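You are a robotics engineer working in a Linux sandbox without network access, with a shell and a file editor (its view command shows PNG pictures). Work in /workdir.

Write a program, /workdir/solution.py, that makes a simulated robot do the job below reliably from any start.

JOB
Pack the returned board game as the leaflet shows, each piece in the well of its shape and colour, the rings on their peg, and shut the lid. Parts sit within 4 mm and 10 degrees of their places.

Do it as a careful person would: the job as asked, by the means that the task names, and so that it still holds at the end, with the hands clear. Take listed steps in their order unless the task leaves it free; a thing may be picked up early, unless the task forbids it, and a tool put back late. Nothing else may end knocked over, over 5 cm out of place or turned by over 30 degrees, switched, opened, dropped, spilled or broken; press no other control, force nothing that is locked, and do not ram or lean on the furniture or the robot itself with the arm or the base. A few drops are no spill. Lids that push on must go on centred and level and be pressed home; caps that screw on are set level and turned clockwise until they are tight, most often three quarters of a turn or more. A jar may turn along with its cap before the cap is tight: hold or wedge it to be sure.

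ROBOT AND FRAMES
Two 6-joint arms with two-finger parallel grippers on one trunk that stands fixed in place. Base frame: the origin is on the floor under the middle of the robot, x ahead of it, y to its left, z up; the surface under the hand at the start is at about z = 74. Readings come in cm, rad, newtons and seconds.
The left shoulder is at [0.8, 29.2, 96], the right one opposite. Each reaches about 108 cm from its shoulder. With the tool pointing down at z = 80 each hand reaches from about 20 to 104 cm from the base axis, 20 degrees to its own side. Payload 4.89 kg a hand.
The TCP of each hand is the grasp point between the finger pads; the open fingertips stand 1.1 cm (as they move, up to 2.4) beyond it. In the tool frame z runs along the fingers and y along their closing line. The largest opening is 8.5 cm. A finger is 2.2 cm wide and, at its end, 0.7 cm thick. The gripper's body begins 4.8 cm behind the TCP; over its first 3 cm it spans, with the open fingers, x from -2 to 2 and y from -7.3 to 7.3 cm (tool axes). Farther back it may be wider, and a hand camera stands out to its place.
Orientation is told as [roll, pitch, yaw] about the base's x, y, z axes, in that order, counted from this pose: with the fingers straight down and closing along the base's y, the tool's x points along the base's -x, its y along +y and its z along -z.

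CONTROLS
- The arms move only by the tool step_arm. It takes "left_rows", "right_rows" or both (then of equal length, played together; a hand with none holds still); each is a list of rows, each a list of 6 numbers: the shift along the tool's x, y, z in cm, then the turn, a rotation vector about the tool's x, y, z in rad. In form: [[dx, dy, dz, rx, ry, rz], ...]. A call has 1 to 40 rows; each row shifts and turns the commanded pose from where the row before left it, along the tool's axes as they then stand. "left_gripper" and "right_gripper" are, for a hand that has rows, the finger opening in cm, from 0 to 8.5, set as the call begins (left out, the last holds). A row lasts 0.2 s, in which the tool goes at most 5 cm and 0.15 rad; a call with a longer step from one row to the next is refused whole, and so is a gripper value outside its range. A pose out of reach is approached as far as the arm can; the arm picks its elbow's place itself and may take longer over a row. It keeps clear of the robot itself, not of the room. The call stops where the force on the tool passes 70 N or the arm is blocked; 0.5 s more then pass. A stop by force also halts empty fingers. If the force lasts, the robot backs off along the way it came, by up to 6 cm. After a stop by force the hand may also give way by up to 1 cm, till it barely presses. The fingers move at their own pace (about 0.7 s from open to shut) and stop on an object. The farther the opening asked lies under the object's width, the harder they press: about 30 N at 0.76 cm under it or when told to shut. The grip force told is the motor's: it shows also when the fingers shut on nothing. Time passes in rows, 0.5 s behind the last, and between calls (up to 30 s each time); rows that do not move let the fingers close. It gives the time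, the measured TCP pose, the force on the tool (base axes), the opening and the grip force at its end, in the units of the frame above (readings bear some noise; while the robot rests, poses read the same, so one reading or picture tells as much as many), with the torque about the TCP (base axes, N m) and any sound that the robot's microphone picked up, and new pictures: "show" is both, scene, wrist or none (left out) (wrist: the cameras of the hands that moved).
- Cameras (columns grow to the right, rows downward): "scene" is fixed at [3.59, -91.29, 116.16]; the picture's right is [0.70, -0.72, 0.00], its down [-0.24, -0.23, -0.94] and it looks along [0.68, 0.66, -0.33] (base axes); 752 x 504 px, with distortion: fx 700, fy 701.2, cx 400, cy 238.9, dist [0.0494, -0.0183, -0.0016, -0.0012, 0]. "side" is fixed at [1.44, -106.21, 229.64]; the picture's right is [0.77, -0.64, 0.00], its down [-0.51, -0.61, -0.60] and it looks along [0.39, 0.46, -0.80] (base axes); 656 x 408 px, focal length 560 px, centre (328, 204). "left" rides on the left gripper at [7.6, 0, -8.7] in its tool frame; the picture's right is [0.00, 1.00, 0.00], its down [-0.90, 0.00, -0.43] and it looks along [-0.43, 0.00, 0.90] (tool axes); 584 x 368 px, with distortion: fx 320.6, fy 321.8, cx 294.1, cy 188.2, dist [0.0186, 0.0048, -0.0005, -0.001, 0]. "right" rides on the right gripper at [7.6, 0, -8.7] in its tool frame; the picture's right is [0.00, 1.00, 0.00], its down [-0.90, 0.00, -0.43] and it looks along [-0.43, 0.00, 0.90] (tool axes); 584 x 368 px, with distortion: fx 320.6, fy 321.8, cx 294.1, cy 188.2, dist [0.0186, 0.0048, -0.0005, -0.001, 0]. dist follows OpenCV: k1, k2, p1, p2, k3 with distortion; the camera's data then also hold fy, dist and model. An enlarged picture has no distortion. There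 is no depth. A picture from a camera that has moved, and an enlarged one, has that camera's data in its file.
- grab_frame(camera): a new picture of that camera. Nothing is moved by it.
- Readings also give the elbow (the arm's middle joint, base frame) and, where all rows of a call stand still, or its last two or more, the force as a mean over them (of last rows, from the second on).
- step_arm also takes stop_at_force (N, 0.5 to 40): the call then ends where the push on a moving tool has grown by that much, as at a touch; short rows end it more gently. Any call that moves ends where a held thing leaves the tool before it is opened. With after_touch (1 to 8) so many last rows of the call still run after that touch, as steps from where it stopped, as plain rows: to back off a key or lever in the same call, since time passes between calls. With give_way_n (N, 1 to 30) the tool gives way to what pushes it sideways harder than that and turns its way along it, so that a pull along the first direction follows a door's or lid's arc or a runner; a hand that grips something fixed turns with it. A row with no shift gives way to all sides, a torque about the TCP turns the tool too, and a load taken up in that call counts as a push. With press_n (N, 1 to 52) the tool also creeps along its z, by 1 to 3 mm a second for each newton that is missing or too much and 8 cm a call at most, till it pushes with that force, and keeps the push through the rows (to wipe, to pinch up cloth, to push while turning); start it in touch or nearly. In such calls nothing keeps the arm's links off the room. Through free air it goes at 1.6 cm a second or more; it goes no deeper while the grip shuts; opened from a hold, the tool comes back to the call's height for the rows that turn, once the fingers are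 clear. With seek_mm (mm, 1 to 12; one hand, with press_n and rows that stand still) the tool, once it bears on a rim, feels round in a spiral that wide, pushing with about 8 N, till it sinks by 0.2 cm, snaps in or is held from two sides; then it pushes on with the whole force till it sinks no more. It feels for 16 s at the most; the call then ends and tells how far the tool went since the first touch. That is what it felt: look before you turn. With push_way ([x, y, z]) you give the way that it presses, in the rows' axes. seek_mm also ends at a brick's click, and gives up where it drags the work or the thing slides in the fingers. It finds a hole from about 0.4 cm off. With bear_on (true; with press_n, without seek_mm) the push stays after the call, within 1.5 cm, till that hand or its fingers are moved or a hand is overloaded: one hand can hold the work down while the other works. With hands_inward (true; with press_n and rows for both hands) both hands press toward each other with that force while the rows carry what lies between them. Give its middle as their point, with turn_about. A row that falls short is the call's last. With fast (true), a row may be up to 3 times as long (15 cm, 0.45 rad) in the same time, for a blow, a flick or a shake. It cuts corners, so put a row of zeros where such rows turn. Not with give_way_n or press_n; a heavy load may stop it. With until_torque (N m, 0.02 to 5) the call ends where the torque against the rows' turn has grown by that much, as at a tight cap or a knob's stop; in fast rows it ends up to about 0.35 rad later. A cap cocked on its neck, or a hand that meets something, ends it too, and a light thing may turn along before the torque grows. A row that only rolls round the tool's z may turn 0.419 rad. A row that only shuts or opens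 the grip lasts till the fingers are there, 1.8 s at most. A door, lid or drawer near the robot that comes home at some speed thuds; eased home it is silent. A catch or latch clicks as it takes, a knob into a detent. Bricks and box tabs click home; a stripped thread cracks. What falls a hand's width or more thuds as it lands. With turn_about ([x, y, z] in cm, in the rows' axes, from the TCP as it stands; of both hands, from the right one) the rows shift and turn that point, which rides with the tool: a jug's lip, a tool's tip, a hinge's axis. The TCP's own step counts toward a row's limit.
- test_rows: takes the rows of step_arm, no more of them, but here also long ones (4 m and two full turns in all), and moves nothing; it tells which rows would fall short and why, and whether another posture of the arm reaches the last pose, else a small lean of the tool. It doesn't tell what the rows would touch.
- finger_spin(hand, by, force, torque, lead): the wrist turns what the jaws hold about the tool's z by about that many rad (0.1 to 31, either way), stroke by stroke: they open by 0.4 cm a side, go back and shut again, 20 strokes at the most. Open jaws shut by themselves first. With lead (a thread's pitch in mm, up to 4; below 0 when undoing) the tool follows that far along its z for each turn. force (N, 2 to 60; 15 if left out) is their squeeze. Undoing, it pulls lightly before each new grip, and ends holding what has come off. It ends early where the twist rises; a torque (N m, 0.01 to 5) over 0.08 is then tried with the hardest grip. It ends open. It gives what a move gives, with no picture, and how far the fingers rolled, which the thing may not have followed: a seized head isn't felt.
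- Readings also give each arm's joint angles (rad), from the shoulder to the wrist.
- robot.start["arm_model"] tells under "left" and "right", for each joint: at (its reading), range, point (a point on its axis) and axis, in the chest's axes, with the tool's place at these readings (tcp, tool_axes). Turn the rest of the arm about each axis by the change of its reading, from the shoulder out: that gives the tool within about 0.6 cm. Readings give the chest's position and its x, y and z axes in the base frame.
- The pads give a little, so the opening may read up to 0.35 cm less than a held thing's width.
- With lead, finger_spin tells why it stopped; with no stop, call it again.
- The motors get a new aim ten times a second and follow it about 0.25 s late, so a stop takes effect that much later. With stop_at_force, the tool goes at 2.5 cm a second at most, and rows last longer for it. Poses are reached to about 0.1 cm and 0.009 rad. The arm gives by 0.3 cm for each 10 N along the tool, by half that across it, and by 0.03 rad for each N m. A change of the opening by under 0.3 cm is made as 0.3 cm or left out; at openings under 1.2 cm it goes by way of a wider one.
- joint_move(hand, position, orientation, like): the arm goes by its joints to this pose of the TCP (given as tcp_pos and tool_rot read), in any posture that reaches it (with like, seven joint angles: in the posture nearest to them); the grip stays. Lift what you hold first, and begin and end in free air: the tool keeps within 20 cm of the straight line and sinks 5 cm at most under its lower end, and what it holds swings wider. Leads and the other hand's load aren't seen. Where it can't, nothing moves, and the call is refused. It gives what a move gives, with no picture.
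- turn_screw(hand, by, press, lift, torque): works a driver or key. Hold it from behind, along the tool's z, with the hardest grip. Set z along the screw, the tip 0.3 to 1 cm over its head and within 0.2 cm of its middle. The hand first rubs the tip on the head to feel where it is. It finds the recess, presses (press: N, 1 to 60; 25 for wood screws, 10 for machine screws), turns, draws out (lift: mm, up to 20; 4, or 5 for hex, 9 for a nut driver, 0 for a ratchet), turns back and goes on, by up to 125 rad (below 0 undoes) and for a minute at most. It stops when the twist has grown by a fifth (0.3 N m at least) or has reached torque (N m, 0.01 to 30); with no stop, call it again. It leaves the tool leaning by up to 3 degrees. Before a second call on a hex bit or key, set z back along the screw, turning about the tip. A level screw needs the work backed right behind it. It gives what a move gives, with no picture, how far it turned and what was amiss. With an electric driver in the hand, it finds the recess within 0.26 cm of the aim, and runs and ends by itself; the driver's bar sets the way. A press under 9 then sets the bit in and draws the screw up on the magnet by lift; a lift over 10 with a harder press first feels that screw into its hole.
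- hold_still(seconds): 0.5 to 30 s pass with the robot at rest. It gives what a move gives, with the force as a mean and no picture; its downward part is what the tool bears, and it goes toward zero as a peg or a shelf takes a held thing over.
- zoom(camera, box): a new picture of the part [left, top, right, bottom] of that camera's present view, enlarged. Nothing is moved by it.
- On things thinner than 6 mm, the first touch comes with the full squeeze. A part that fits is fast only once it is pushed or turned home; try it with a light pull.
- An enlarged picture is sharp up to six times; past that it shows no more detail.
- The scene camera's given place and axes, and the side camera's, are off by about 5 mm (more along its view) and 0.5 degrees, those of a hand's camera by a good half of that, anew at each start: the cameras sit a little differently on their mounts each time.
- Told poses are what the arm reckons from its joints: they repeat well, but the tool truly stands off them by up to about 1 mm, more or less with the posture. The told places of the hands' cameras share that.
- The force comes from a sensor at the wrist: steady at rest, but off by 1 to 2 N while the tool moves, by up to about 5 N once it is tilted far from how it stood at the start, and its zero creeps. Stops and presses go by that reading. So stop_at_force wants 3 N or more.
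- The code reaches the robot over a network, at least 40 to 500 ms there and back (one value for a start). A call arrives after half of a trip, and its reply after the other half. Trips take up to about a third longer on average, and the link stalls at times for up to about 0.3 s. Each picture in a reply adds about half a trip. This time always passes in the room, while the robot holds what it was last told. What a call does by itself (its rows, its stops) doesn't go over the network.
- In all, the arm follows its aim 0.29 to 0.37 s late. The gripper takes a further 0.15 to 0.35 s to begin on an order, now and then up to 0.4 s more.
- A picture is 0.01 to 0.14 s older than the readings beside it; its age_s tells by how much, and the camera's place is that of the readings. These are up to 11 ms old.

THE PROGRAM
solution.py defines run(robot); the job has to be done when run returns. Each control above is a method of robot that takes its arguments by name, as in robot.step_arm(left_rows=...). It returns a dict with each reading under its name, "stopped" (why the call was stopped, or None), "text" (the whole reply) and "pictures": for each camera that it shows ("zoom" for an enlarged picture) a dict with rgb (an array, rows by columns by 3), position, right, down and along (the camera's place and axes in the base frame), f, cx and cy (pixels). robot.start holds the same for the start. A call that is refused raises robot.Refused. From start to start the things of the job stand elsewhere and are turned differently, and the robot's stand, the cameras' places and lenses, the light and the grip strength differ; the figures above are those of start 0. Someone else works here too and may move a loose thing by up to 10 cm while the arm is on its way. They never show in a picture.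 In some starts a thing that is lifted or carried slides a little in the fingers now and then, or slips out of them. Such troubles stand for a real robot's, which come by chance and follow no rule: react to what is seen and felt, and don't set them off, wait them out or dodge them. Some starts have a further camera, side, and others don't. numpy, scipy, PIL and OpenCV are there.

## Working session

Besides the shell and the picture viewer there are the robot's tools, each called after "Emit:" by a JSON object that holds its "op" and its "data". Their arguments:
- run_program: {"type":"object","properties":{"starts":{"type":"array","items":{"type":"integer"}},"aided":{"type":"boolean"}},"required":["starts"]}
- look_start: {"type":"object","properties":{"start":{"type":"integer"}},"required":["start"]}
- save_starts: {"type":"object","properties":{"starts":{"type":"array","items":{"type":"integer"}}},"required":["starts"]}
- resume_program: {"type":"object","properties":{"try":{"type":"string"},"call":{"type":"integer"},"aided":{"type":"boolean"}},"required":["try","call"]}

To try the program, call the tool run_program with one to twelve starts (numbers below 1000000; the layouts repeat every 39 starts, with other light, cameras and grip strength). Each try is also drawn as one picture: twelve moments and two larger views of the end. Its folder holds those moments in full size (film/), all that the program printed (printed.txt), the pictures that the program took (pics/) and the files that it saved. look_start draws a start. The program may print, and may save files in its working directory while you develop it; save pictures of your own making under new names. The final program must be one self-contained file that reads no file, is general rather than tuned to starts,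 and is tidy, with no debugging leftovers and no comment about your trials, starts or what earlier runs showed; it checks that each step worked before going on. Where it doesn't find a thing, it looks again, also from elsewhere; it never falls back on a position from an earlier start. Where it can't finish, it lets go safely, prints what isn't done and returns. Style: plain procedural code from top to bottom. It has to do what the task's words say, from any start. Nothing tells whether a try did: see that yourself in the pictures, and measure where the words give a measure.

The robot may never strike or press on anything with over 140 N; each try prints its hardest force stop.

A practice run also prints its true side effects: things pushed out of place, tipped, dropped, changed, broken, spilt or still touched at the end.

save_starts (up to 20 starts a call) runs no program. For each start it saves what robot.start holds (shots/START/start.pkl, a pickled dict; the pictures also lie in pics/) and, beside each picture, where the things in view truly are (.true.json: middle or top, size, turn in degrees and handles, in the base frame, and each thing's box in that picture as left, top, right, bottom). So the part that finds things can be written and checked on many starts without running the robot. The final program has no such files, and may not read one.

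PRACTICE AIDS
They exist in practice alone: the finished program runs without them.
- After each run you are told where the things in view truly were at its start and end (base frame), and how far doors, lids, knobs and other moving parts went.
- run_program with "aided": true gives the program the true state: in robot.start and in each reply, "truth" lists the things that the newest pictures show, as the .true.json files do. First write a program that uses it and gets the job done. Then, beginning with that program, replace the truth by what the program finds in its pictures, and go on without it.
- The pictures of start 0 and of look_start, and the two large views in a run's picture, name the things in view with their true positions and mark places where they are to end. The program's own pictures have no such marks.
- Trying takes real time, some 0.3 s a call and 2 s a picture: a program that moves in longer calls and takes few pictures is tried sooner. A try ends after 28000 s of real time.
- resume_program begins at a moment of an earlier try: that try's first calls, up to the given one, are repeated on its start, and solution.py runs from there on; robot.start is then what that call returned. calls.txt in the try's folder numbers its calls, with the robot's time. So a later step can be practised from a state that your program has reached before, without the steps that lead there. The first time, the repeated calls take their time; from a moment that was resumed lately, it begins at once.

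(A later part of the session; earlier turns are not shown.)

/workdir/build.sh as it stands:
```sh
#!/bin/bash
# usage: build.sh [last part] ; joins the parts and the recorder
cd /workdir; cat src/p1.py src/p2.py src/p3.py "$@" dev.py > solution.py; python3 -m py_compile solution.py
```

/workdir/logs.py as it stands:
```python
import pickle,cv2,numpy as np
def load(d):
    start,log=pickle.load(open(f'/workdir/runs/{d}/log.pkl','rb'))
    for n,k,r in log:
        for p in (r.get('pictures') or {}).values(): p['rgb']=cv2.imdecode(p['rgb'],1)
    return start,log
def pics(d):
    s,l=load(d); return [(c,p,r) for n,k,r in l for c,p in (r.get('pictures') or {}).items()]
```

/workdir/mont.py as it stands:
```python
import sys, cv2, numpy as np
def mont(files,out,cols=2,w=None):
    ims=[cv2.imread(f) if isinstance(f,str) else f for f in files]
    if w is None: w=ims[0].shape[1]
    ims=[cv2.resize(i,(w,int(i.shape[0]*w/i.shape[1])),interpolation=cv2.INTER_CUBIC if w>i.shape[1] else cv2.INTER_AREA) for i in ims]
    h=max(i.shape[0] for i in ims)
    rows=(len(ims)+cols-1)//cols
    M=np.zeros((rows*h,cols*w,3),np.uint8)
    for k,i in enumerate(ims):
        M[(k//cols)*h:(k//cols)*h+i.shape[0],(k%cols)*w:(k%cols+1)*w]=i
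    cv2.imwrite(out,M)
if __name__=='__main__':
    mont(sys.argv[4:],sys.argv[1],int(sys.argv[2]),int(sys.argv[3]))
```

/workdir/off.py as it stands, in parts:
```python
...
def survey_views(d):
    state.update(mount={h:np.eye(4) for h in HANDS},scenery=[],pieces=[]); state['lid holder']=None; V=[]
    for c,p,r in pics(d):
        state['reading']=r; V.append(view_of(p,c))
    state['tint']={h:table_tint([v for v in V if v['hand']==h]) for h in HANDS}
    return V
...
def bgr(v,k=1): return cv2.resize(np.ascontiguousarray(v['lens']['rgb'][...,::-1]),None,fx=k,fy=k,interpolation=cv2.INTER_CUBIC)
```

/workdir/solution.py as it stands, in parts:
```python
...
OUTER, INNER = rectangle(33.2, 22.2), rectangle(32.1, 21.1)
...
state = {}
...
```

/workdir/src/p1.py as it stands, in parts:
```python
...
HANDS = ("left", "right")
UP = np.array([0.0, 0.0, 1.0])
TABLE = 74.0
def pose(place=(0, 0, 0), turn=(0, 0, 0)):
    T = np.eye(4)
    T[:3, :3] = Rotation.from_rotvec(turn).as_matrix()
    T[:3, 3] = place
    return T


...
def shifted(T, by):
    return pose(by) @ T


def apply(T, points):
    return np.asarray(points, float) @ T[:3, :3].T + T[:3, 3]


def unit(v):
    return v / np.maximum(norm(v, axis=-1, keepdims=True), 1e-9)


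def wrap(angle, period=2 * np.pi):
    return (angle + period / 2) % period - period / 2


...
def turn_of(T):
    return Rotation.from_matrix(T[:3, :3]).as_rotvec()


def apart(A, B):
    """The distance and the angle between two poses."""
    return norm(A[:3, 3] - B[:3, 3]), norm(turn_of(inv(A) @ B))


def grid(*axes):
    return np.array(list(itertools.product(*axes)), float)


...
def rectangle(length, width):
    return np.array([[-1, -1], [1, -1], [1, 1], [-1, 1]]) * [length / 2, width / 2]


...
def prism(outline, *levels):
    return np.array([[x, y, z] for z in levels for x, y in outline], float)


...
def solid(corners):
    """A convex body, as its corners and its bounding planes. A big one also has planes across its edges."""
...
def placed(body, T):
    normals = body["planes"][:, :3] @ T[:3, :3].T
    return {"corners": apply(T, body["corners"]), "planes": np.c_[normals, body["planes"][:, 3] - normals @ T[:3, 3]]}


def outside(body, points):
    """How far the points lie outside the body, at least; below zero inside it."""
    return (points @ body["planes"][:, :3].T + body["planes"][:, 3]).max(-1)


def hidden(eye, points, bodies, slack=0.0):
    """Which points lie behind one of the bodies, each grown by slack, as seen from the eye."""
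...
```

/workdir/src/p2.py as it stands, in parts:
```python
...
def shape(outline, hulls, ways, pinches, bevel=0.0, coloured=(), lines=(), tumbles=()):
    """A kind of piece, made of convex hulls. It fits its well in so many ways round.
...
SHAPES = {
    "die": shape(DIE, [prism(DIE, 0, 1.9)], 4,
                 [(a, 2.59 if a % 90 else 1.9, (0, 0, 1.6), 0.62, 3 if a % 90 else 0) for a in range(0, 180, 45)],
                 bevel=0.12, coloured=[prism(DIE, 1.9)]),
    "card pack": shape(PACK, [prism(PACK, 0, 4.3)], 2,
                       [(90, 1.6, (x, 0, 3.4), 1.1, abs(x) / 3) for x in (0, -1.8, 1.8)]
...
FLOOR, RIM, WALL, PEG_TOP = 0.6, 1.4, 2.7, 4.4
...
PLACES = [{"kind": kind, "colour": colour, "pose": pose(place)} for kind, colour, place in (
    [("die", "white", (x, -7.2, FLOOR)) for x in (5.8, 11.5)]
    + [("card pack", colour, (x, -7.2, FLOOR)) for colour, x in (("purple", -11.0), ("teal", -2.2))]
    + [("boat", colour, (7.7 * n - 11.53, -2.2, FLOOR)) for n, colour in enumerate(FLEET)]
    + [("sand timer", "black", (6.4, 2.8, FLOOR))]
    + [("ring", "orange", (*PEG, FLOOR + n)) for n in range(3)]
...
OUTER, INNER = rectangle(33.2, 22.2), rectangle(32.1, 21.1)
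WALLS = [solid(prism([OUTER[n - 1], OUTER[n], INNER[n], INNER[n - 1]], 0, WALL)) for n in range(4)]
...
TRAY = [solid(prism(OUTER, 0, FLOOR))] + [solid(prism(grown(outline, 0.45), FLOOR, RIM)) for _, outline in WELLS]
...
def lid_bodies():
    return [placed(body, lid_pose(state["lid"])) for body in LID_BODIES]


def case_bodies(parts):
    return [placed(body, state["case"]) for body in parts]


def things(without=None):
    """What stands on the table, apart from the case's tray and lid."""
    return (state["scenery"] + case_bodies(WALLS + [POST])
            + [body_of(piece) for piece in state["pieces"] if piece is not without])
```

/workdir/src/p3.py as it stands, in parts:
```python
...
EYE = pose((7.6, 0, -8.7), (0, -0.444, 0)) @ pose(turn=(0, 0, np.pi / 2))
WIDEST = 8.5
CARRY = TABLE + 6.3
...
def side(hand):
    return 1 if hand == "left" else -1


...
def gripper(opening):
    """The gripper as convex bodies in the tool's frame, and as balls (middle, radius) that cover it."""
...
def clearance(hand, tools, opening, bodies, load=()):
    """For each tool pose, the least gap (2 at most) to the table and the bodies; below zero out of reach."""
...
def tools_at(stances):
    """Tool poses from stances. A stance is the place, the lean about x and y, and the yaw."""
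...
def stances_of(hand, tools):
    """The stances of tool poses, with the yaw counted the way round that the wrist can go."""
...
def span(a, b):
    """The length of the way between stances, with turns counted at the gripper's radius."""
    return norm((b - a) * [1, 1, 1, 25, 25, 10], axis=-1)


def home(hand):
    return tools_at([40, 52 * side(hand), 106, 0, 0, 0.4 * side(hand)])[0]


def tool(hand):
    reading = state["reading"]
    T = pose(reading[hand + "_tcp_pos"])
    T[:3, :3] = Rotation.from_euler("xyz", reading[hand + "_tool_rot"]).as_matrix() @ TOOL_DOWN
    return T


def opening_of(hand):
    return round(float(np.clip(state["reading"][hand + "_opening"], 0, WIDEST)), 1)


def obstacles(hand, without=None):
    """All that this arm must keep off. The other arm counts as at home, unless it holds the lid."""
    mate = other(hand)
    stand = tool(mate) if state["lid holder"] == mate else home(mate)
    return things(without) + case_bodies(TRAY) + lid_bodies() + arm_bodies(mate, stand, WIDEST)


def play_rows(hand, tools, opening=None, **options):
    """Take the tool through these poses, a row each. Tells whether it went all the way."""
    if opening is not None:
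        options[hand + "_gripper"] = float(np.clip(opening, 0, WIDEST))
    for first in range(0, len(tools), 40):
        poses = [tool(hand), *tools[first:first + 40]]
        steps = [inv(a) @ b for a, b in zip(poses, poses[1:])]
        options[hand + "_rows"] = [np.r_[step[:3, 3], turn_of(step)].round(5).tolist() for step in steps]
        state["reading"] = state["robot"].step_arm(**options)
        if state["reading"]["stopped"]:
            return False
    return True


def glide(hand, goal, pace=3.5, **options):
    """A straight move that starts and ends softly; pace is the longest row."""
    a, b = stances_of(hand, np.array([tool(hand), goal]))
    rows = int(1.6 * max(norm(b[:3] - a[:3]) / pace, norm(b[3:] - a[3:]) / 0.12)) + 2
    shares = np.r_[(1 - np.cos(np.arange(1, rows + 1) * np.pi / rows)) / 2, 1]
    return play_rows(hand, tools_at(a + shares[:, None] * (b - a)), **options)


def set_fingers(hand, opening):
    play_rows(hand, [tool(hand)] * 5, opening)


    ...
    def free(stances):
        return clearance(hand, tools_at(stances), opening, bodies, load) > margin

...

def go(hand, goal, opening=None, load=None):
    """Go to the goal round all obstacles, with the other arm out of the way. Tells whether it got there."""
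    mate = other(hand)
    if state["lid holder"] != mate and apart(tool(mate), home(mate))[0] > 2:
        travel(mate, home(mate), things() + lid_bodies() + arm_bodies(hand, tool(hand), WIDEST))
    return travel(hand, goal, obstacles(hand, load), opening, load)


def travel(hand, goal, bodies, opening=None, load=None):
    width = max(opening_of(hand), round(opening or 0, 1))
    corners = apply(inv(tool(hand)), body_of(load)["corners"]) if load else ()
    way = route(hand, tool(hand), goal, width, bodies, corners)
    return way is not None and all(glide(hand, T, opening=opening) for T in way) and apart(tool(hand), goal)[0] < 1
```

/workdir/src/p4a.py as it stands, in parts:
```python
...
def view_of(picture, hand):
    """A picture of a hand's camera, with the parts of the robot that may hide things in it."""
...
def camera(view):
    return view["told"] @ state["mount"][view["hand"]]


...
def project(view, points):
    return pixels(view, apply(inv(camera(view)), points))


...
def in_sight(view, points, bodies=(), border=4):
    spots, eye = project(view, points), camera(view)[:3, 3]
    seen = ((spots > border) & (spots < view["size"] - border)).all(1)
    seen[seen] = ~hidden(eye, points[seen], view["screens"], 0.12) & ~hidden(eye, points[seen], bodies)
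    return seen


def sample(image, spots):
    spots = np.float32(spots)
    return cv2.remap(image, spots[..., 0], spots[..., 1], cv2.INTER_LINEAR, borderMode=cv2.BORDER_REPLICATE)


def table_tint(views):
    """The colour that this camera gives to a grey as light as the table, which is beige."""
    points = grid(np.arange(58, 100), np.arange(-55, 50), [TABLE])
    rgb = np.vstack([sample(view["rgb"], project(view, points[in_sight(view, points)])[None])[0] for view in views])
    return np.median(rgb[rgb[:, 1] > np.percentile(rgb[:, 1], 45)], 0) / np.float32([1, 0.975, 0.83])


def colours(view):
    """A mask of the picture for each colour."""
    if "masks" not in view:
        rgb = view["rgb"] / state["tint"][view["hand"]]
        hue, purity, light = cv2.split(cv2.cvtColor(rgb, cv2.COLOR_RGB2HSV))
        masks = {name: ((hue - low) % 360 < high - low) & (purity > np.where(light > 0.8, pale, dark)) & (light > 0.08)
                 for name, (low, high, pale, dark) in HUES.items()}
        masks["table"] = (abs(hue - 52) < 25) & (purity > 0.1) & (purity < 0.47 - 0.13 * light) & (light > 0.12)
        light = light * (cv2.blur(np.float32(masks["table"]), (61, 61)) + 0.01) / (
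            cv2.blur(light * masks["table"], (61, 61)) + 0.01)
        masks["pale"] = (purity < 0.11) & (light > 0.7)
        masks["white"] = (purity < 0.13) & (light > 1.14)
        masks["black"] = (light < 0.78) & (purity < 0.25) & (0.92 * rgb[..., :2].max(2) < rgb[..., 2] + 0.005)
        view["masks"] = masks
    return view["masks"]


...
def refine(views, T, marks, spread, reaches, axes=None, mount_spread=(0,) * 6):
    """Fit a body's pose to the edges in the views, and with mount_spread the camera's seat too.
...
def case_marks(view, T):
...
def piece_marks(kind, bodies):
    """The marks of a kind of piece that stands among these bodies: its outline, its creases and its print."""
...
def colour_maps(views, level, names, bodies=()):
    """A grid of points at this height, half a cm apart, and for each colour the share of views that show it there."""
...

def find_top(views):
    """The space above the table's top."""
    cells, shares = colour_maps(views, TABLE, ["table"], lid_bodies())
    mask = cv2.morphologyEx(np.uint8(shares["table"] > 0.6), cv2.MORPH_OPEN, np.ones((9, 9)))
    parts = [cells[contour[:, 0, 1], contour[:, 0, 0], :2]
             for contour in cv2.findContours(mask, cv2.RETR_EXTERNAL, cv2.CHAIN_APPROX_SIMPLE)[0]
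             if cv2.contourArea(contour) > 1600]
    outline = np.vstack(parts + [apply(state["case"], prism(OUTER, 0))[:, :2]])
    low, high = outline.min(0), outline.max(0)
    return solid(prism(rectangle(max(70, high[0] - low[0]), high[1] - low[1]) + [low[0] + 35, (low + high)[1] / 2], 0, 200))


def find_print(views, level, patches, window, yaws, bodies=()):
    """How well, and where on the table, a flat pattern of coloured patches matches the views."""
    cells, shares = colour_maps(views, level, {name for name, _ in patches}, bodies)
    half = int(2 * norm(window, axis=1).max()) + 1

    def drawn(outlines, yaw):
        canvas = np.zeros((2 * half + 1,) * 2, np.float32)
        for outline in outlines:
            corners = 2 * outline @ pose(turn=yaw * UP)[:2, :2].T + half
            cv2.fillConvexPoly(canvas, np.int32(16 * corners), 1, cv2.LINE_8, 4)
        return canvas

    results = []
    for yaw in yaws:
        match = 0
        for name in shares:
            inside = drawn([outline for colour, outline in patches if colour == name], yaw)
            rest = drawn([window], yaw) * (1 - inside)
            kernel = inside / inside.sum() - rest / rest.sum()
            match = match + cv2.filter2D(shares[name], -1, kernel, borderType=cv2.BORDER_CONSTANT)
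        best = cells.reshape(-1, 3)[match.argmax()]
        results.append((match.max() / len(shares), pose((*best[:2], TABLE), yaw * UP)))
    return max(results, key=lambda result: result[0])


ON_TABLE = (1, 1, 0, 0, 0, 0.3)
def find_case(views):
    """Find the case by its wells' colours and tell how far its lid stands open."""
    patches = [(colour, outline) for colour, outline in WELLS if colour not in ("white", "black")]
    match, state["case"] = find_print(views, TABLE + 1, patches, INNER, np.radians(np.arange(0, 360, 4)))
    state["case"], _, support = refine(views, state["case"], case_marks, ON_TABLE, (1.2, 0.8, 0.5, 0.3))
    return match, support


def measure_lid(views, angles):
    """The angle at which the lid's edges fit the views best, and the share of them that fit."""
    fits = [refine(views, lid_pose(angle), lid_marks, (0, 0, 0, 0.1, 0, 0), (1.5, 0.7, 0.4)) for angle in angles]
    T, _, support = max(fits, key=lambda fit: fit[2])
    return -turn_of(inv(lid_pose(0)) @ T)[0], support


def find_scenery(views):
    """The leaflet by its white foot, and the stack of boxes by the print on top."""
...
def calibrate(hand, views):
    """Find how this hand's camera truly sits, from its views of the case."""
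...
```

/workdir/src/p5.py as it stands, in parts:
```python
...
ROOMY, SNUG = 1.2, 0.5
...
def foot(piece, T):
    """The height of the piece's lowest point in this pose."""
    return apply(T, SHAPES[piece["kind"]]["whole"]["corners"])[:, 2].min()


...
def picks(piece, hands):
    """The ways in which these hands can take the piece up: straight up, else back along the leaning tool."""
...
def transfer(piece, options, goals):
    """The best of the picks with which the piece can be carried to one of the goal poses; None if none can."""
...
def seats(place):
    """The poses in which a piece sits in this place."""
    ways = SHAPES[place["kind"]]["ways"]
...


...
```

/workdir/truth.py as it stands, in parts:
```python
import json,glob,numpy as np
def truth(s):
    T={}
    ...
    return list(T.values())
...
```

```bash
cd /workdir && export OMP_NUM_THREADS=1 && cat > c5.py <<'E'
exec(open('off.py').read())
ims=[]
for s in [1,2,9,11,23,34]:
    V=survey_views(f'008_start{s}'); state['lid']=np.radians(115); find_case(V)
    cells,sh=colour_maps(V,TABLE,['table'],lid_bodies())
    im=cv2.cvtColor(np.uint8(255*sh['table'].clip(0,1)),cv2.COLOR_GRAY2BGR)
    t=find_top(V)['corners'][:,:2]; lo,hi=(t.min(0)-[34,-95])*2,(t.max(0)-[34,-95])*2
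    cv2.rectangle(im,tuple(np.int32(lo)),tuple(np.int32(hi)),(0,0,255))
    ims.append(im); print(s,t.min(0),t.max(0))
    if s==1: mont([bgr(v) for v in V],'v/b.png',3,420)
mont(ims,'v/a.png',6)
E
timeout 300 python3 c5.py
```

```text
1 [ 42.75 -65.5 ] [118.25  55.  ]
2 [ 42. -65.] [118.  55.]
9 [ 43.  -65.5] [118.  56.]
11 [ 61.  -75.5] [131.   45.5]
23 [ 41.75 -63.5 ] [121.25  60.5 ]
34 [ 43.  -75.5] [118.  46.]
```

View /workdir/v/a.png

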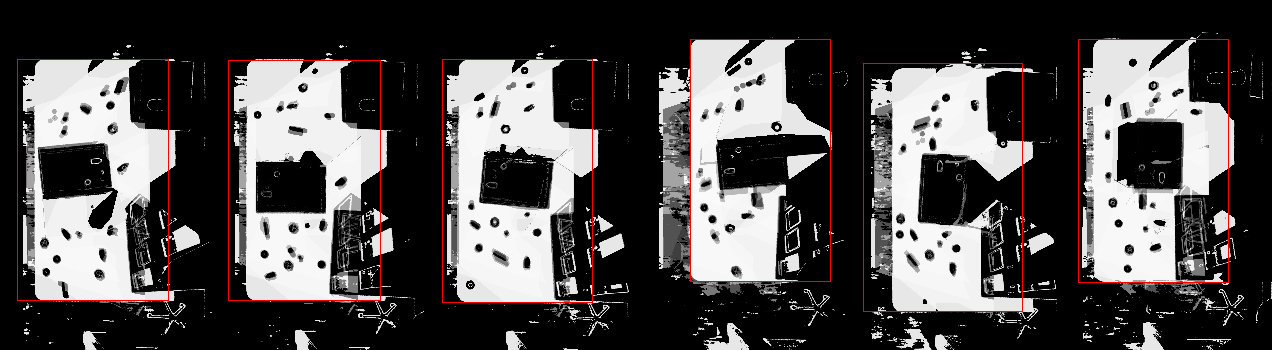

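View /workdir/v/b.png

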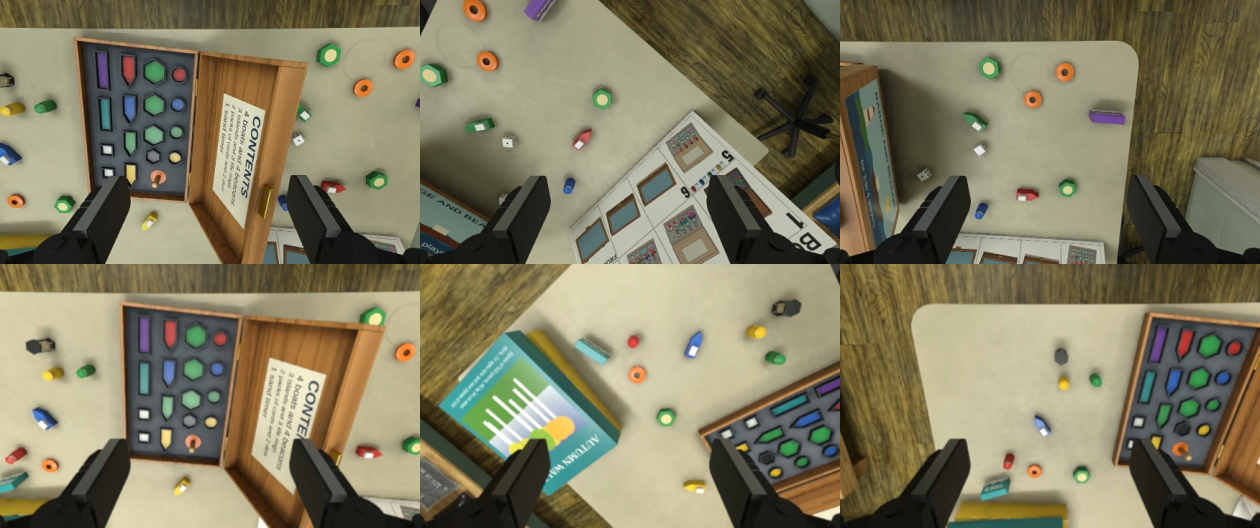

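```bash
cd /workdir && export OMP_NUM_THREADS=1 && python3 - <<'E'
import re
s=open('src/p4a.py').read()
a=s.index('def find_top'); b=s.index('def find_print')
s=s[:a]+'''def find_top(views):
    """The space above the table's top."""
    cells, shares = colour_maps(views, TABLE, ["lit table"], lid_bodies())
    mask = cv2.morphologyEx(np.uint8(shares["lit table"] > 0.6), cv2.MORPH_OPEN, np.ones((9, 9)))
    parts, labels = cv2.connectedComponentsWithStats(mask)[2], cv2.connectedComponents(mask)[1]
    outline = np.vstack([cells[(labels > 0) & (parts[labels, cv2.CC_STAT_AREA] > 1600), :2],
                         apply(state["case"], prism(OUTER, 0))[:, :2]])
    (front, right), (_, left) = outline.min(0), outline.max(0)
    return solid(prism(rectangle(70, left - right) + [front + 35, (left + right) / 2], 0, 200))


'''+s[b:]
s=s.replace('''        light = light * (cv2.blur''','''        masks["lit table"] = masks["table"] & (light > 0.72)
        light = light * (cv2.blur''')
open('src/p4a.py','w').write(s)
E
sed -i "s/for s in \[1,2,9,11,23,34\]/for s in S12/; s/\['table'\]/['lit table']/g" c5.py; timeout 300 python3 c5.py
```

```text
1 [ 51.5 -65.5] [121.5  55. ]
2 [ 51.5 -65. ] [121.5  54.5]
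6 [ 51.5 -55.5] [121.5  65.5]
7 [ 51.  -65.5] [121.  55.]
9 [ 50.5 -65.5] [120.5  55.5]
11 [ 61.  -75.5] [131.  45.]
17 [ 55.5 -60.5] [125.5  60.5]
23 [ 56.  -60.5] [126.   60.5]
30 [ 51. -70.] [121.  50.]
33 [ 61.5 -55. ] [131.5  65. ]
34 [ 50.5 -75.5] [120.5  45. ]
38 [ 56. -65.] [126.  55.]
```

```bash
cd /workdir && python3 - <<'E'
s=open('src/p4a.py').read()
s=s.replace('''    parts, labels = cv2.connectedComponentsWithStats(mask)[2], cv2.connectedComponents(mask)[1]
''','''    _, labels, parts, _ = cv2.connectedComponentsWithStats(mask)
''')
open('src/p4a.py','w').write(s)
s=open('src/p3.py').read()
s=s.replace('''        state["reading"] = state["robot"].step_arm(**options)
''','''        state["reading"] = state["robot"].step_arm(**options)
        if state["load"][hand]:
            state["load"][hand]["pose"] = tool(hand) @ inv(state["load"][hand]["grasp"])
''')
s=s.replace('''def go(hand, goal, opening=None, load=None):''','''def go(hand, goal, opening=None):''')
s=s.replace('''    return travel(hand, goal, obstacles(hand, load), opening, load)''','''    return travel(hand, goal, obstacles(hand, state["load"][hand]), opening)''')
s=s.replace('''def travel(hand, goal, bodies, opening=None, load=None):
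    width = max(opening_of(hand), round(opening or 0, 1))
''','''def travel(hand, goal, bodies, opening=None):
    width, load = max(opening_of(hand), round(opening or 0, 1)), state["load"][hand]
''')
open('src/p3.py','w').write(s)
E
cat > src/p6.py <<'E'
# ---------------------------------------------------------------- keeping track of things

def picture(hand):
    play_rows(hand, [tool(hand)], show="wrist")
    return view_of(state["reading"]["pictures"][hand], hand)


def middle_of(piece):
    return apply(piece["pose"], SHAPES[piece["kind"]]["middle"])


def loose(place=None):
    """The known pieces that lie about, or those of them that belong in this place."""
    return [piece for piece in state["pieces"] if piece["place"] is None and "grasp" not in piece
            and (place is None or (piece["kind"], piece["colour"]) == (place["kind"], place["colour"]))]


def filled(place):
    return any(piece["place"] is place for piece in state["pieces"])


def forget(piece, radius=14):
    """The piece is no longer where it was: the table round there has to be looked over again."""
    state["pieces"] = [kept for kept in state["pieces"] if kept is not piece]
    piece["score"] = 0
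    state["last seen"][piece["colour"]] = middle_of(piece)
    state["unseen"] |= norm((state["cells"] - middle_of(piece))[:, :2], axis=1) < radius


def aligned(kind, T, like):
    """Of the poses that look the same as T, the one nearest to like."""
    ways = SHAPES[kind]["ways"]
    turn = inv(T) @ like
    yaw = np.arctan2(turn[1, 0] - turn[0, 1], turn[0, 0] + turn[1, 1])
    return T @ pose(turn=(yaw - (wrap(yaw, 2 * np.pi / ways) if ways < 24 else 0)) * UP)


def plain(view, points):
    """At which of these points the view would show a piece whole and large enough."""
    eye = camera(view)[:3, 3]
    seen = (norm(points - eye, axis=1) < 54) & (unit(eye - points)[:, 2] > 0.45)
    seen[seen] = in_sight(view, points[seen], border=22) if seen.any() else False
    for bodies, slack in ((view["screens"], 0.4), (lid_bodies() + state["scenery"], 1.3), (case_bodies(WALLS), 0.5)):
        seen[seen] = ~hidden(eye, points[seen], bodies, slack)
    return seen


def coloured_share(view, piece):
    """How much of the spot where the piece should show has its colour."""
    corners = apply(piece["pose"], SHAPES[piece["kind"]]["coloured"][-1])
    points = (corners + corners.mean(0)) / 2
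    return sample(np.float32(colours(view)[piece["colour"]]), project(view, points)[None]).mean()


def notice(view):
    """Bring what is known of the loose pieces up to date."""
    wanted = {place["colour"] for place in PLACES if not filled(place)}
    fresh = []
    for new in sorted((piece for colour in wanted for piece in sightings(view, colour, colour in state["dropped"])),
                      key=lambda piece: -piece["score"]):
        near = [old for old in state["pieces"] if norm(middle_of(old) - middle_of(new)) < 2.4]
        if any(old is piece for old in near for piece in fresh) or any("grasp" in old for old in near):
            continue
        if not near:
            state["pieces"].append(new)
        elif new["score"] * new["scale"] > 0.6 * near[0]["score"] * near[0]["scale"]:
            near[0].update(new, pose=aligned(new["kind"], new["pose"], near[0]["pose"]))
        fresh.append(near[0] if near else new)
    for piece in loose():
        if (not any(piece is seen for seen in fresh) and plain(view, middle_of(piece)[None])[0]
                and not hidden(camera(view)[:3, 3], middle_of(piece)[None], things(piece), 0.5)[0]
                and coloured_share(view, piece) < 0.25):
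            forget(piece)
    state["unseen"] &= ~plain(view, state["cells"])
    return fresh


def move_case(T):
    for piece in state["pieces"]:
        if piece["place"]:
            piece["pose"] = T @ inv(state["case"]) @ piece["pose"]
    state["case"] = T


def follow_case(view):
    """Fit the case to the view, and seek it anew if it has been moved. Tells whether the view shows it."""
    if len(case_marks(view, state["case"])) < 120:
        return False
    T, _, support = refine([view], state["case"], case_marks, (0.3, 0.3, 0, 0, 0, 0.01), (0.5, 0.3, 0.2, 0.12))
    print("   case", round(support, 2), (T - state["case"])[:2, 3].round(2))  # DEV
    if support > 0.55:
        move_case(T)
    return support > 0.55


def imagined(hand, T):
    """The view that this hand's camera would have from this tool pose, with open fingers."""
    lens = state["robot"].start["pictures"][hand]
    return {"hand": hand, "lens": lens, "told": T @ EYE, "size": np.array(lens["rgb"].shape[1::-1]),
            "screens": [placed(body, T) for body in gripper(WIDEST)[0]]}


def vantages(aim, points, distances=(28, 38, 48)):
    """Hands and tool poses from which the aim is in plain view; first those that also show most of the points."""
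    leans = np.linspace(-0.8, 0.8, 5)
    turned = tools_at(grid([0], [0], [0], leans, leans, np.arange(8) * np.pi / 4))
    tools = np.concatenate([turned] * len(distances))
    tools[:, :3, 3] = aim - np.concatenate([turned[:, :3, :3] @ (EYE[:3, 3] + far * EYE[:3, 2]) for far in distances])
    found = []
    for hand in HANDS:
        if hand != state["lid holder"]:
            clear = tools[(clearance(hand, tools, WIDEST, obstacles(hand)) > 1.2) & (tools[:, 2, 3] > CARRY + 3)]
            for T, way in zip(clear, span(stances_of(hand, tool(hand)[None]), stances_of(hand, clear))):
                seen = plain(imagined(hand, T), np.vstack([aim, points]))
                if seen[0]:
                    found.append((seen.mean() * unit(apply(T, EYE[:3, 3]) - aim)[2] / (way + 150), hand, T))
    return [(hand, T) for _, hand, T in sorted(found, key=lambda entry: -entry[0])]


def view_from(choices):
    """A picture from one of these vantages, or None."""
    for hand, T in choices[:15:5]:
        if go(hand, T, WIDEST):
            return picture(hand)
    return None


def search(place):
    """Look over the parts of the table that haven't been seen, till a piece for this place shows."""
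    cells = state["cells"]
    solids = state["scenery"] + case_bodies([solid(prism(OUTER, 0, WALL))])
    open_table = np.min([outside(body, cells) for body in solids], 0) > 1
    start = state["last seen"].get(place["colour"], apply(state["case"], (0, 18, 0)))
    tried = np.zeros(len(cells), bool)
    for _ in range(14):
        points = cells[state["unseen"] & open_table & ~tried]
        if loose(place) or not len(points):
            break
        points = points[np.argsort(norm(points - start, axis=1))][:150]
        view = view_from(vantages(points[0], points))
        print("   search", place["kind"], points[0], len(points), view and view["hand"])  # DEV
        tried |= norm(cells - points[0], axis=1) < 4.5
        if view:
            notice(view)
    return bool(loose(place))


def survey():
    """Look the table over with both hands' cameras. Tells whether the case was found."""
    for hand in HANDS:
        glide(hand, shifted(tool(hand), UP * (112 - tool(hand)[2, 3])))
    glide("right", shifted(home("right"), 6 * UP))
    views = []
    for hand in HANDS:
        s = side(hand)
        for stance in ([62, 4 * s, 112, 0, 0.1, 0], [84, 46 * s, 112, 0.1 * s, 0, -0.9 * s],
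                       [66, 40 * s, 112, 0, -0.12, 0], [60, 38 * s, 112, 0, 0.1, 0]):
            glide(hand, tools_at(stance)[0])
            views.append(picture(hand))
        state["tint"][hand] = table_tint(views[-4:])
        glide(hand, home(hand))
    if find_case(views) < 0.35:
        return False
    for hand in HANDS:
        calibrate(hand, [view for view in views if view["hand"] == hand])
    state["lid"] = state["open"] = measure_lid(views, np.radians(np.arange(90, 131, 8)))[0]
    state["scenery"], state["top"] = find_scenery(views), find_top(views)
    cells = grid(np.arange(40, 135, 2), np.arange(-90, 90, 2), [TABLE + 1])
    state["cells"] = cells[outside(state["top"], cells) < -1]
    state["unseen"] = np.ones(len(state["cells"]), bool)
    for hand in HANDS:
        own = [view for view in views if view["hand"] == hand]
        aim = apply(state["case"], (0, -2, 1))
        choices = [choice for choice in vantages(aim, apply(state["case"], prism(INNER, 1)), (24,)) if choice[0] == hand]
        for _ in range(3):
            view = view_from(choices)
            if view:
                own.append(view)
                choices = [choice for choice in choices if apart(choice[1], tool(hand))[1] > 1.1]
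        support = calibrate(hand, own)
        print("calibrated", hand, len(own), round(support, 2), state["mount"][hand][:3, 3].round(2))  # DEV
    for view in views:
        notice(view)
    return True


E
cat > src/p7.py <<'E'
# ---------------------------------------------------------------- handling the pieces

def holding(hand):
    return state["reading"][hand + "_gripper_force"] > 6 and opening_of(hand) > 0.6


def feel(hand, goal, step, force=5):
    """Go straight to the goal in short rows, till the tool touches something. Tells whether the way was free."""
    a, b = stances_of(hand, np.array([tool(hand), goal]))
    return play_rows(hand, tools_at(np.linspace(a, b, int(span(a, b) / step) + 2)[1:]), stop_at_force=force)


def release(hand, opening):
    del state["load"][hand]["grasp"]
    state["load"][hand] = None
    set_fingers(hand, opening)


def lose(hand):
    """The load has left the fingers."""
    piece = state["load"][hand]
    print(f"The {piece['colour']} {piece['kind']} slipped out of the fingers.")
    print("   at", piece["pose"][:3, 3].round(1), state["reading"]["time_s"], state["reading"]["stopped"])  # DEV
    state["dropped"].add(piece["colour"])
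    release(hand, opening_of(hand) + ROOMY)
    glide(hand, shifted(tool(hand), UP * max(0, CARRY - foot(piece, piece["pose"]))))
    forget(piece)


def take(piece, plan):
    """Have a close look at the piece, and take it up if the plan still suits. Tells whether it is in the hand."""
    hand, grasp, width, planned = plan["hand"], plan["grasp"], plan["width"], piece["pose"]
    kind, opening = piece["kind"], round(width + ROOMY, 1)
    if not go(hand, shifted(planned, plan["lift"]) @ grasp, opening):
        print("   no way", state["reading"]["stopped"])  # DEV
        return False
    view = picture(hand)
    if not any(piece is seen for seen in notice(view)) and piece["score"]:
        T, _, support = refine([view], planned, piece_marks(kind, lid_bodies() + things(piece)),
                               (0.4, 0.4, 0, 0, 0, 0.2), (0.7, 0.4, 0.2), pose(middle_of(piece)))
        print("   unseen", round(support, 2))  # DEV
        piece["pose"] = T
        if support < 0.5:
            forget(piece)
    shift, turn = apart(planned, piece["pose"])
    print("   take", hand, planned[:2, 3].round(1), round(piece["score"], 2), round(shift, 2), round(turn, 2))  # DEV
    if (not piece["score"] or piece["kind"] != kind or shift > 1 or turn > 0.25
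            or clearance(hand, (piece["pose"] @ grasp)[None], opening, obstacles(hand))[0] < 0):
        return False
    above = shifted(piece["pose"], plan["lift"]) @ grasp
    glide(hand, above)
    if feel(hand, piece["pose"] @ grasp, 0.5):
        set_fingers(hand, width - 0.6)
    print("   grip", state["reading"]["stopped"], state["reading"][hand + "_opening"], state["reading"][hand + "_gripper_force"])  # DEV
    if not holding(hand) or abs(opening_of(hand) + 0.2 - width) > 0.4:
        set_fingers(hand, opening)
        glide(hand, above)
        return False
    piece["grasp"], state["load"][hand] = inv(piece["pose"]) @ tool(hand), piece
    glide(hand, above, 2)
    return True


def inspect_load(hand):
    """See how the load sits in the fingers, and where the case is. Tells whether both were made out."""
    piece, view = state["load"][hand], picture(hand)
    marks = piece_marks(piece["kind"], lid_bodies())
    starts = [tool(hand) @ pose((x, 0, z), (0, pitch, 0)) @ inv(piece["grasp"])
              for x, z, pitch in [(0, 0, 0), *grid((-0.5, 0, 0.5), (0, 0.6), (-0.3, 0, 0.3))]]
    best = piece["pose"], 0
    for start in starts:
        T, _, support = refine([view], start, marks, (0.3, 0.08, 0.2, 0.01, 0.08, 0.02), (0.4, 0.25, 0.15, 0.1), tool(hand))
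        if support > best[1] + 0.05:
            best = T, support
        if best[1] > 0.7:
            break
    d = inv(tool(hand)) @ best[0] @ piece["grasp"]  # DEV
    print("   load", round(best[1], 2), d[:3, 3].round(2), turn_of(d).round(2))  # DEV
    if best[1] > 0.4:
        piece["pose"], piece["grasp"] = best[0], inv(best[0]) @ tool(hand)
    return follow_case(view) and best[1] > 0.4


def put(hand, plan, place):
    """Carry the load to its place, and let it go once it is felt to be home."""
    piece = state["load"][hand]
    seat = inv(state["case"]) @ plan["goal"]
    entry = (PEG_TOP if piece["kind"] == "ring" else RIM) + 0.7 - seat[2, 3]

    def over(height):
        return shifted(state["case"] @ seat, height * UP) @ piece["grasp"]

    top = CARRY - plan["goal"][2, 3]
    if not go(hand, over(top)):
        return False
    inspect_load(hand)
    for attempt in range(4):
        if attempt == 0:
            glide(hand, over(top))
        if not feel(hand, over(entry), 0.5) and not holding(hand):
            return False
        inspect_load(hand)
        glide(hand, over(entry))
        feel(hand, over(-0.3), 0.15, 4)
        error = inv(state["case"] @ seat) @ piece["pose"]
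        print("   down", state["reading"]["stopped"], error[:3, 3].round(2), np.round(state["reading"][hand + "_wrist_force"], 1))  # DEV
        if not holding(hand):
            return False
        if error[2, 3] < 0.3:
            release(hand, plan["width"] + SNUG)
            piece["place"], piece["pose"] = place, state["case"] @ seat
            glide(hand, shifted(tool(hand), top * UP), 2)
            return True
        glide(hand, shifted(tool(hand), (entry - error[2, 3]) * UP))
    glide(hand, over(top))
    return False


def seated(view, piece):
    """Whether the view shows the piece in its place."""
    T, _, support = refine([view], piece["pose"], piece_marks(piece["kind"], lid_bodies() + things(piece) + case_bodies(TRAY)[:0]),
                           (0.2, 0.2, 0.2, 0.05, 0.05, 0.1), (0.4, 0.25, 0.15))
    error = inv(piece["pose"]) @ T
    print("   seated", round(support, 2), error[:3, 3].round(2), turn_of(error).round(2))  # DEV
    return support > 0.5


def pack(place):
    print(place["colour"], place["kind"], state["reading"]["time_s"])  # DEV
    for _ in range(8):
        if not search(place):
            return False
        plans = [(transfer(piece, picks(piece, HANDS), seats(place)), piece) for piece in loose(place)]
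        plans = [pair for pair in plans if pair[0]]
        if not plans:
            print("   no plan")  # DEV
            return False
        plan, piece = min(plans, key=lambda pair: pair[0]["cost"])
        hand = plan["hand"]
        if not take(piece, plan):
            continue
        if holding(hand) and put(hand, plan, place):
            view = picture(hand)
            follow_case(view)
            seated(view, piece)
            return True
        if holding(hand):
            print("   stuck")  # DEV
            release(hand, plan["width"] + SNUG)
            return False
        lose(hand)
        picture(hand)
    return False


E
cat > src/t_run.py <<'E'
def run(robot):
    state.update(robot=robot, reading=robot.start, pieces=[], scenery=[], tint={}, dropped=set(), lid=np.radians(115),
                 mount={hand: np.eye(4) for hand in HANDS}, load=dict.fromkeys(HANDS))
    state.update({"lid holder": None, "last seen": {}})
    survey()
    print(len(state["pieces"]), "pieces")
    for place in PLACES:
        pack(place)
    for hand in HANDS:
        go(hand, home(hand))
E
python3 - <<'E'
s=open('/workdir/src/p4a.py').read()
s=s.replace('''    """Find the case by its wells' colours and tell how far its lid stands open."""''','''    """Find the case by its wells' colours. Tells how well they match."""''')
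s=s.replace('''    state["case"], _, support = refine(views, state["case"], case_marks, ON_TABLE, (1.2, 0.8, 0.5, 0.3))
    return match, support''','''    state["case"] = refine(views, state["case"], case_marks, ON_TABLE, (1.2, 0.8, 0.5, 0.3))[0]
    return match''')
open('/workdir/src/p4a.py','w').write(s)
E
cat > dev.py <<'E'


# ---- development recorder
import pickle as _pickle, traceback as _tb, time as _time, builtins as _b
_run = run
_out = open("dev.txt", "w")
def print(*a):
    text = " ".join(str(x) for x in a)
    _out.write(text + "\n"); _out.flush()
    if text[:1].isupper(): _b.print(text)
class _Recorder:
    def __init__(s, robot): s._r = robot; s.start = robot.start; s.Refused = robot.Refused; s.log = []; s.states = {}
    def __getattr__(s, name):
        f = getattr(s._r, name)
        def call(**k):
            r = f(**k); q = dict(r)
            if q.get("pictures"):
                q["pictures"] = {c: {a: (cv2.imencode(".png", b)[1] if a == "rgb" else b) for a, b in p.items()} for c, p in q["pictures"].items()}
                _out.write(f"  [picture at call {len(s.log)}, t {r.get('time_s')}]\n")
                s.states[len(s.log)] = _pickle.dumps({a: b for a, b in state.items() if a not in ("robot", "reading")})
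            s.log.append((name, k, q)); return r
        return call
def run(robot):
    r = _Recorder(robot); t = _time.time()
    try: _run(r)
    except Exception: print("CRASH", _tb.format_exc()[-900:])
    print("Took", round(_time.time() - t), "s real,", len(r.log), "calls")
    _pickle.dump((robot.start, r.log), open("log.pkl", "wb")); _pickle.dump(r.states, open("states.pkl", "wb"))
E
./build.sh src/p4a.py src/p5.py src/p6.py src/p7.py src/t_run.py && echo ok
```

```text
ok
```

Emit:
{"op": "run_program", "data": {"starts": [0]}}

```text
start 0: the program ran to its end; ended at 959 s after 381 calls; force stops 0; side effects: none; picture: runs/009_start0/film.png
truly, at the start (base frame, cm): wooden game case middle [71.5, -15.0, 76.2], turned -90.0 degrees; purple card pack middle [61.4, 21.5, 76.1], turned 69.0 degrees; teal card pack middle [78.1, -55.4, 76.1], turned 179.0 degrees; white die middle [84.0, 6.4, 74.9], turned -100.0 degrees; white die middle [70.0, 6.5, 74.9], turned -115.0 degrees; red boat middle [55.5, 4.1, 75.3], turned -101.0 degrees; blue boat middle [103.5, -30.5, 75.3], turned 103.0 degrees; green boat middle [80.3, 16.1, 75.3], turned 93.0 degrees; yellow boat middle [60.6, -61.8, 75.3], turned 124.0 degrees; island tile middle [54.5, -10.8, 74.9], turned -28.0 degrees; island tile middle [64.7, -38.4, 74.9], turned -59.0 degrees; island tile middle [73.3, 16.1, 74.9], turned 96.0 degrees; life ring middle [87.8, 16.2, 74.5], turned -134.0 degrees; life ring middle [71.7, 24.6, 74.5], turned 10.0 degrees; life ring middle [58.3, -45.3, 74.5], turned 139.0 degrees; sand timer middle [74.0, -50.0, 76.2], turned -94.0 degrees
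truly, at the end (base frame, cm): wooden game case middle [71.5, -15.0, 76.2], turned -90.0 degrees; purple card pack middle [64.2, -4.1, 76.7], turned 90.0 degrees; teal card pack middle [64.3, -12.9, 76.7], turned 90.0 degrees; white die middle [66.8, -28.9, 75.5], turned -45.0 degrees; white die middle [64.3, -20.8, 75.5], turned -90.0 degrees; red boat middle [69.3, -3.5, 75.9], turned -90.0 degrees; blue boat middle [103.5, -30.5, 75.3], turned 103.0 degrees; green boat middle [69.3, -19.0, 75.9], turned -90.0 degrees; yellow boat middle [69.4, -26.6, 75.9], turned -90.0 degrees; island tile middle [74.4, -3.3, 75.5], turned -30.0 degrees; island tile middle [74.3, -16.4, 75.5], turned -90.0 degrees; island tile middle [74.3, -9.8, 75.5], turned 90.0 degrees; life ring middle [75.5, -26.7, 77.1], turned -118.0 degrees; life ring middle [75.5, -26.7, 76.1], turned 9.0 degrees; life ring middle [75.6, -26.7, 75.1], turned 137.0 degrees; sand timer middle [74.3, -21.5, 76.8], turned -90.0 degrees
The white die slipped out of the fingers.
Took 774 s real, 381 calls
```

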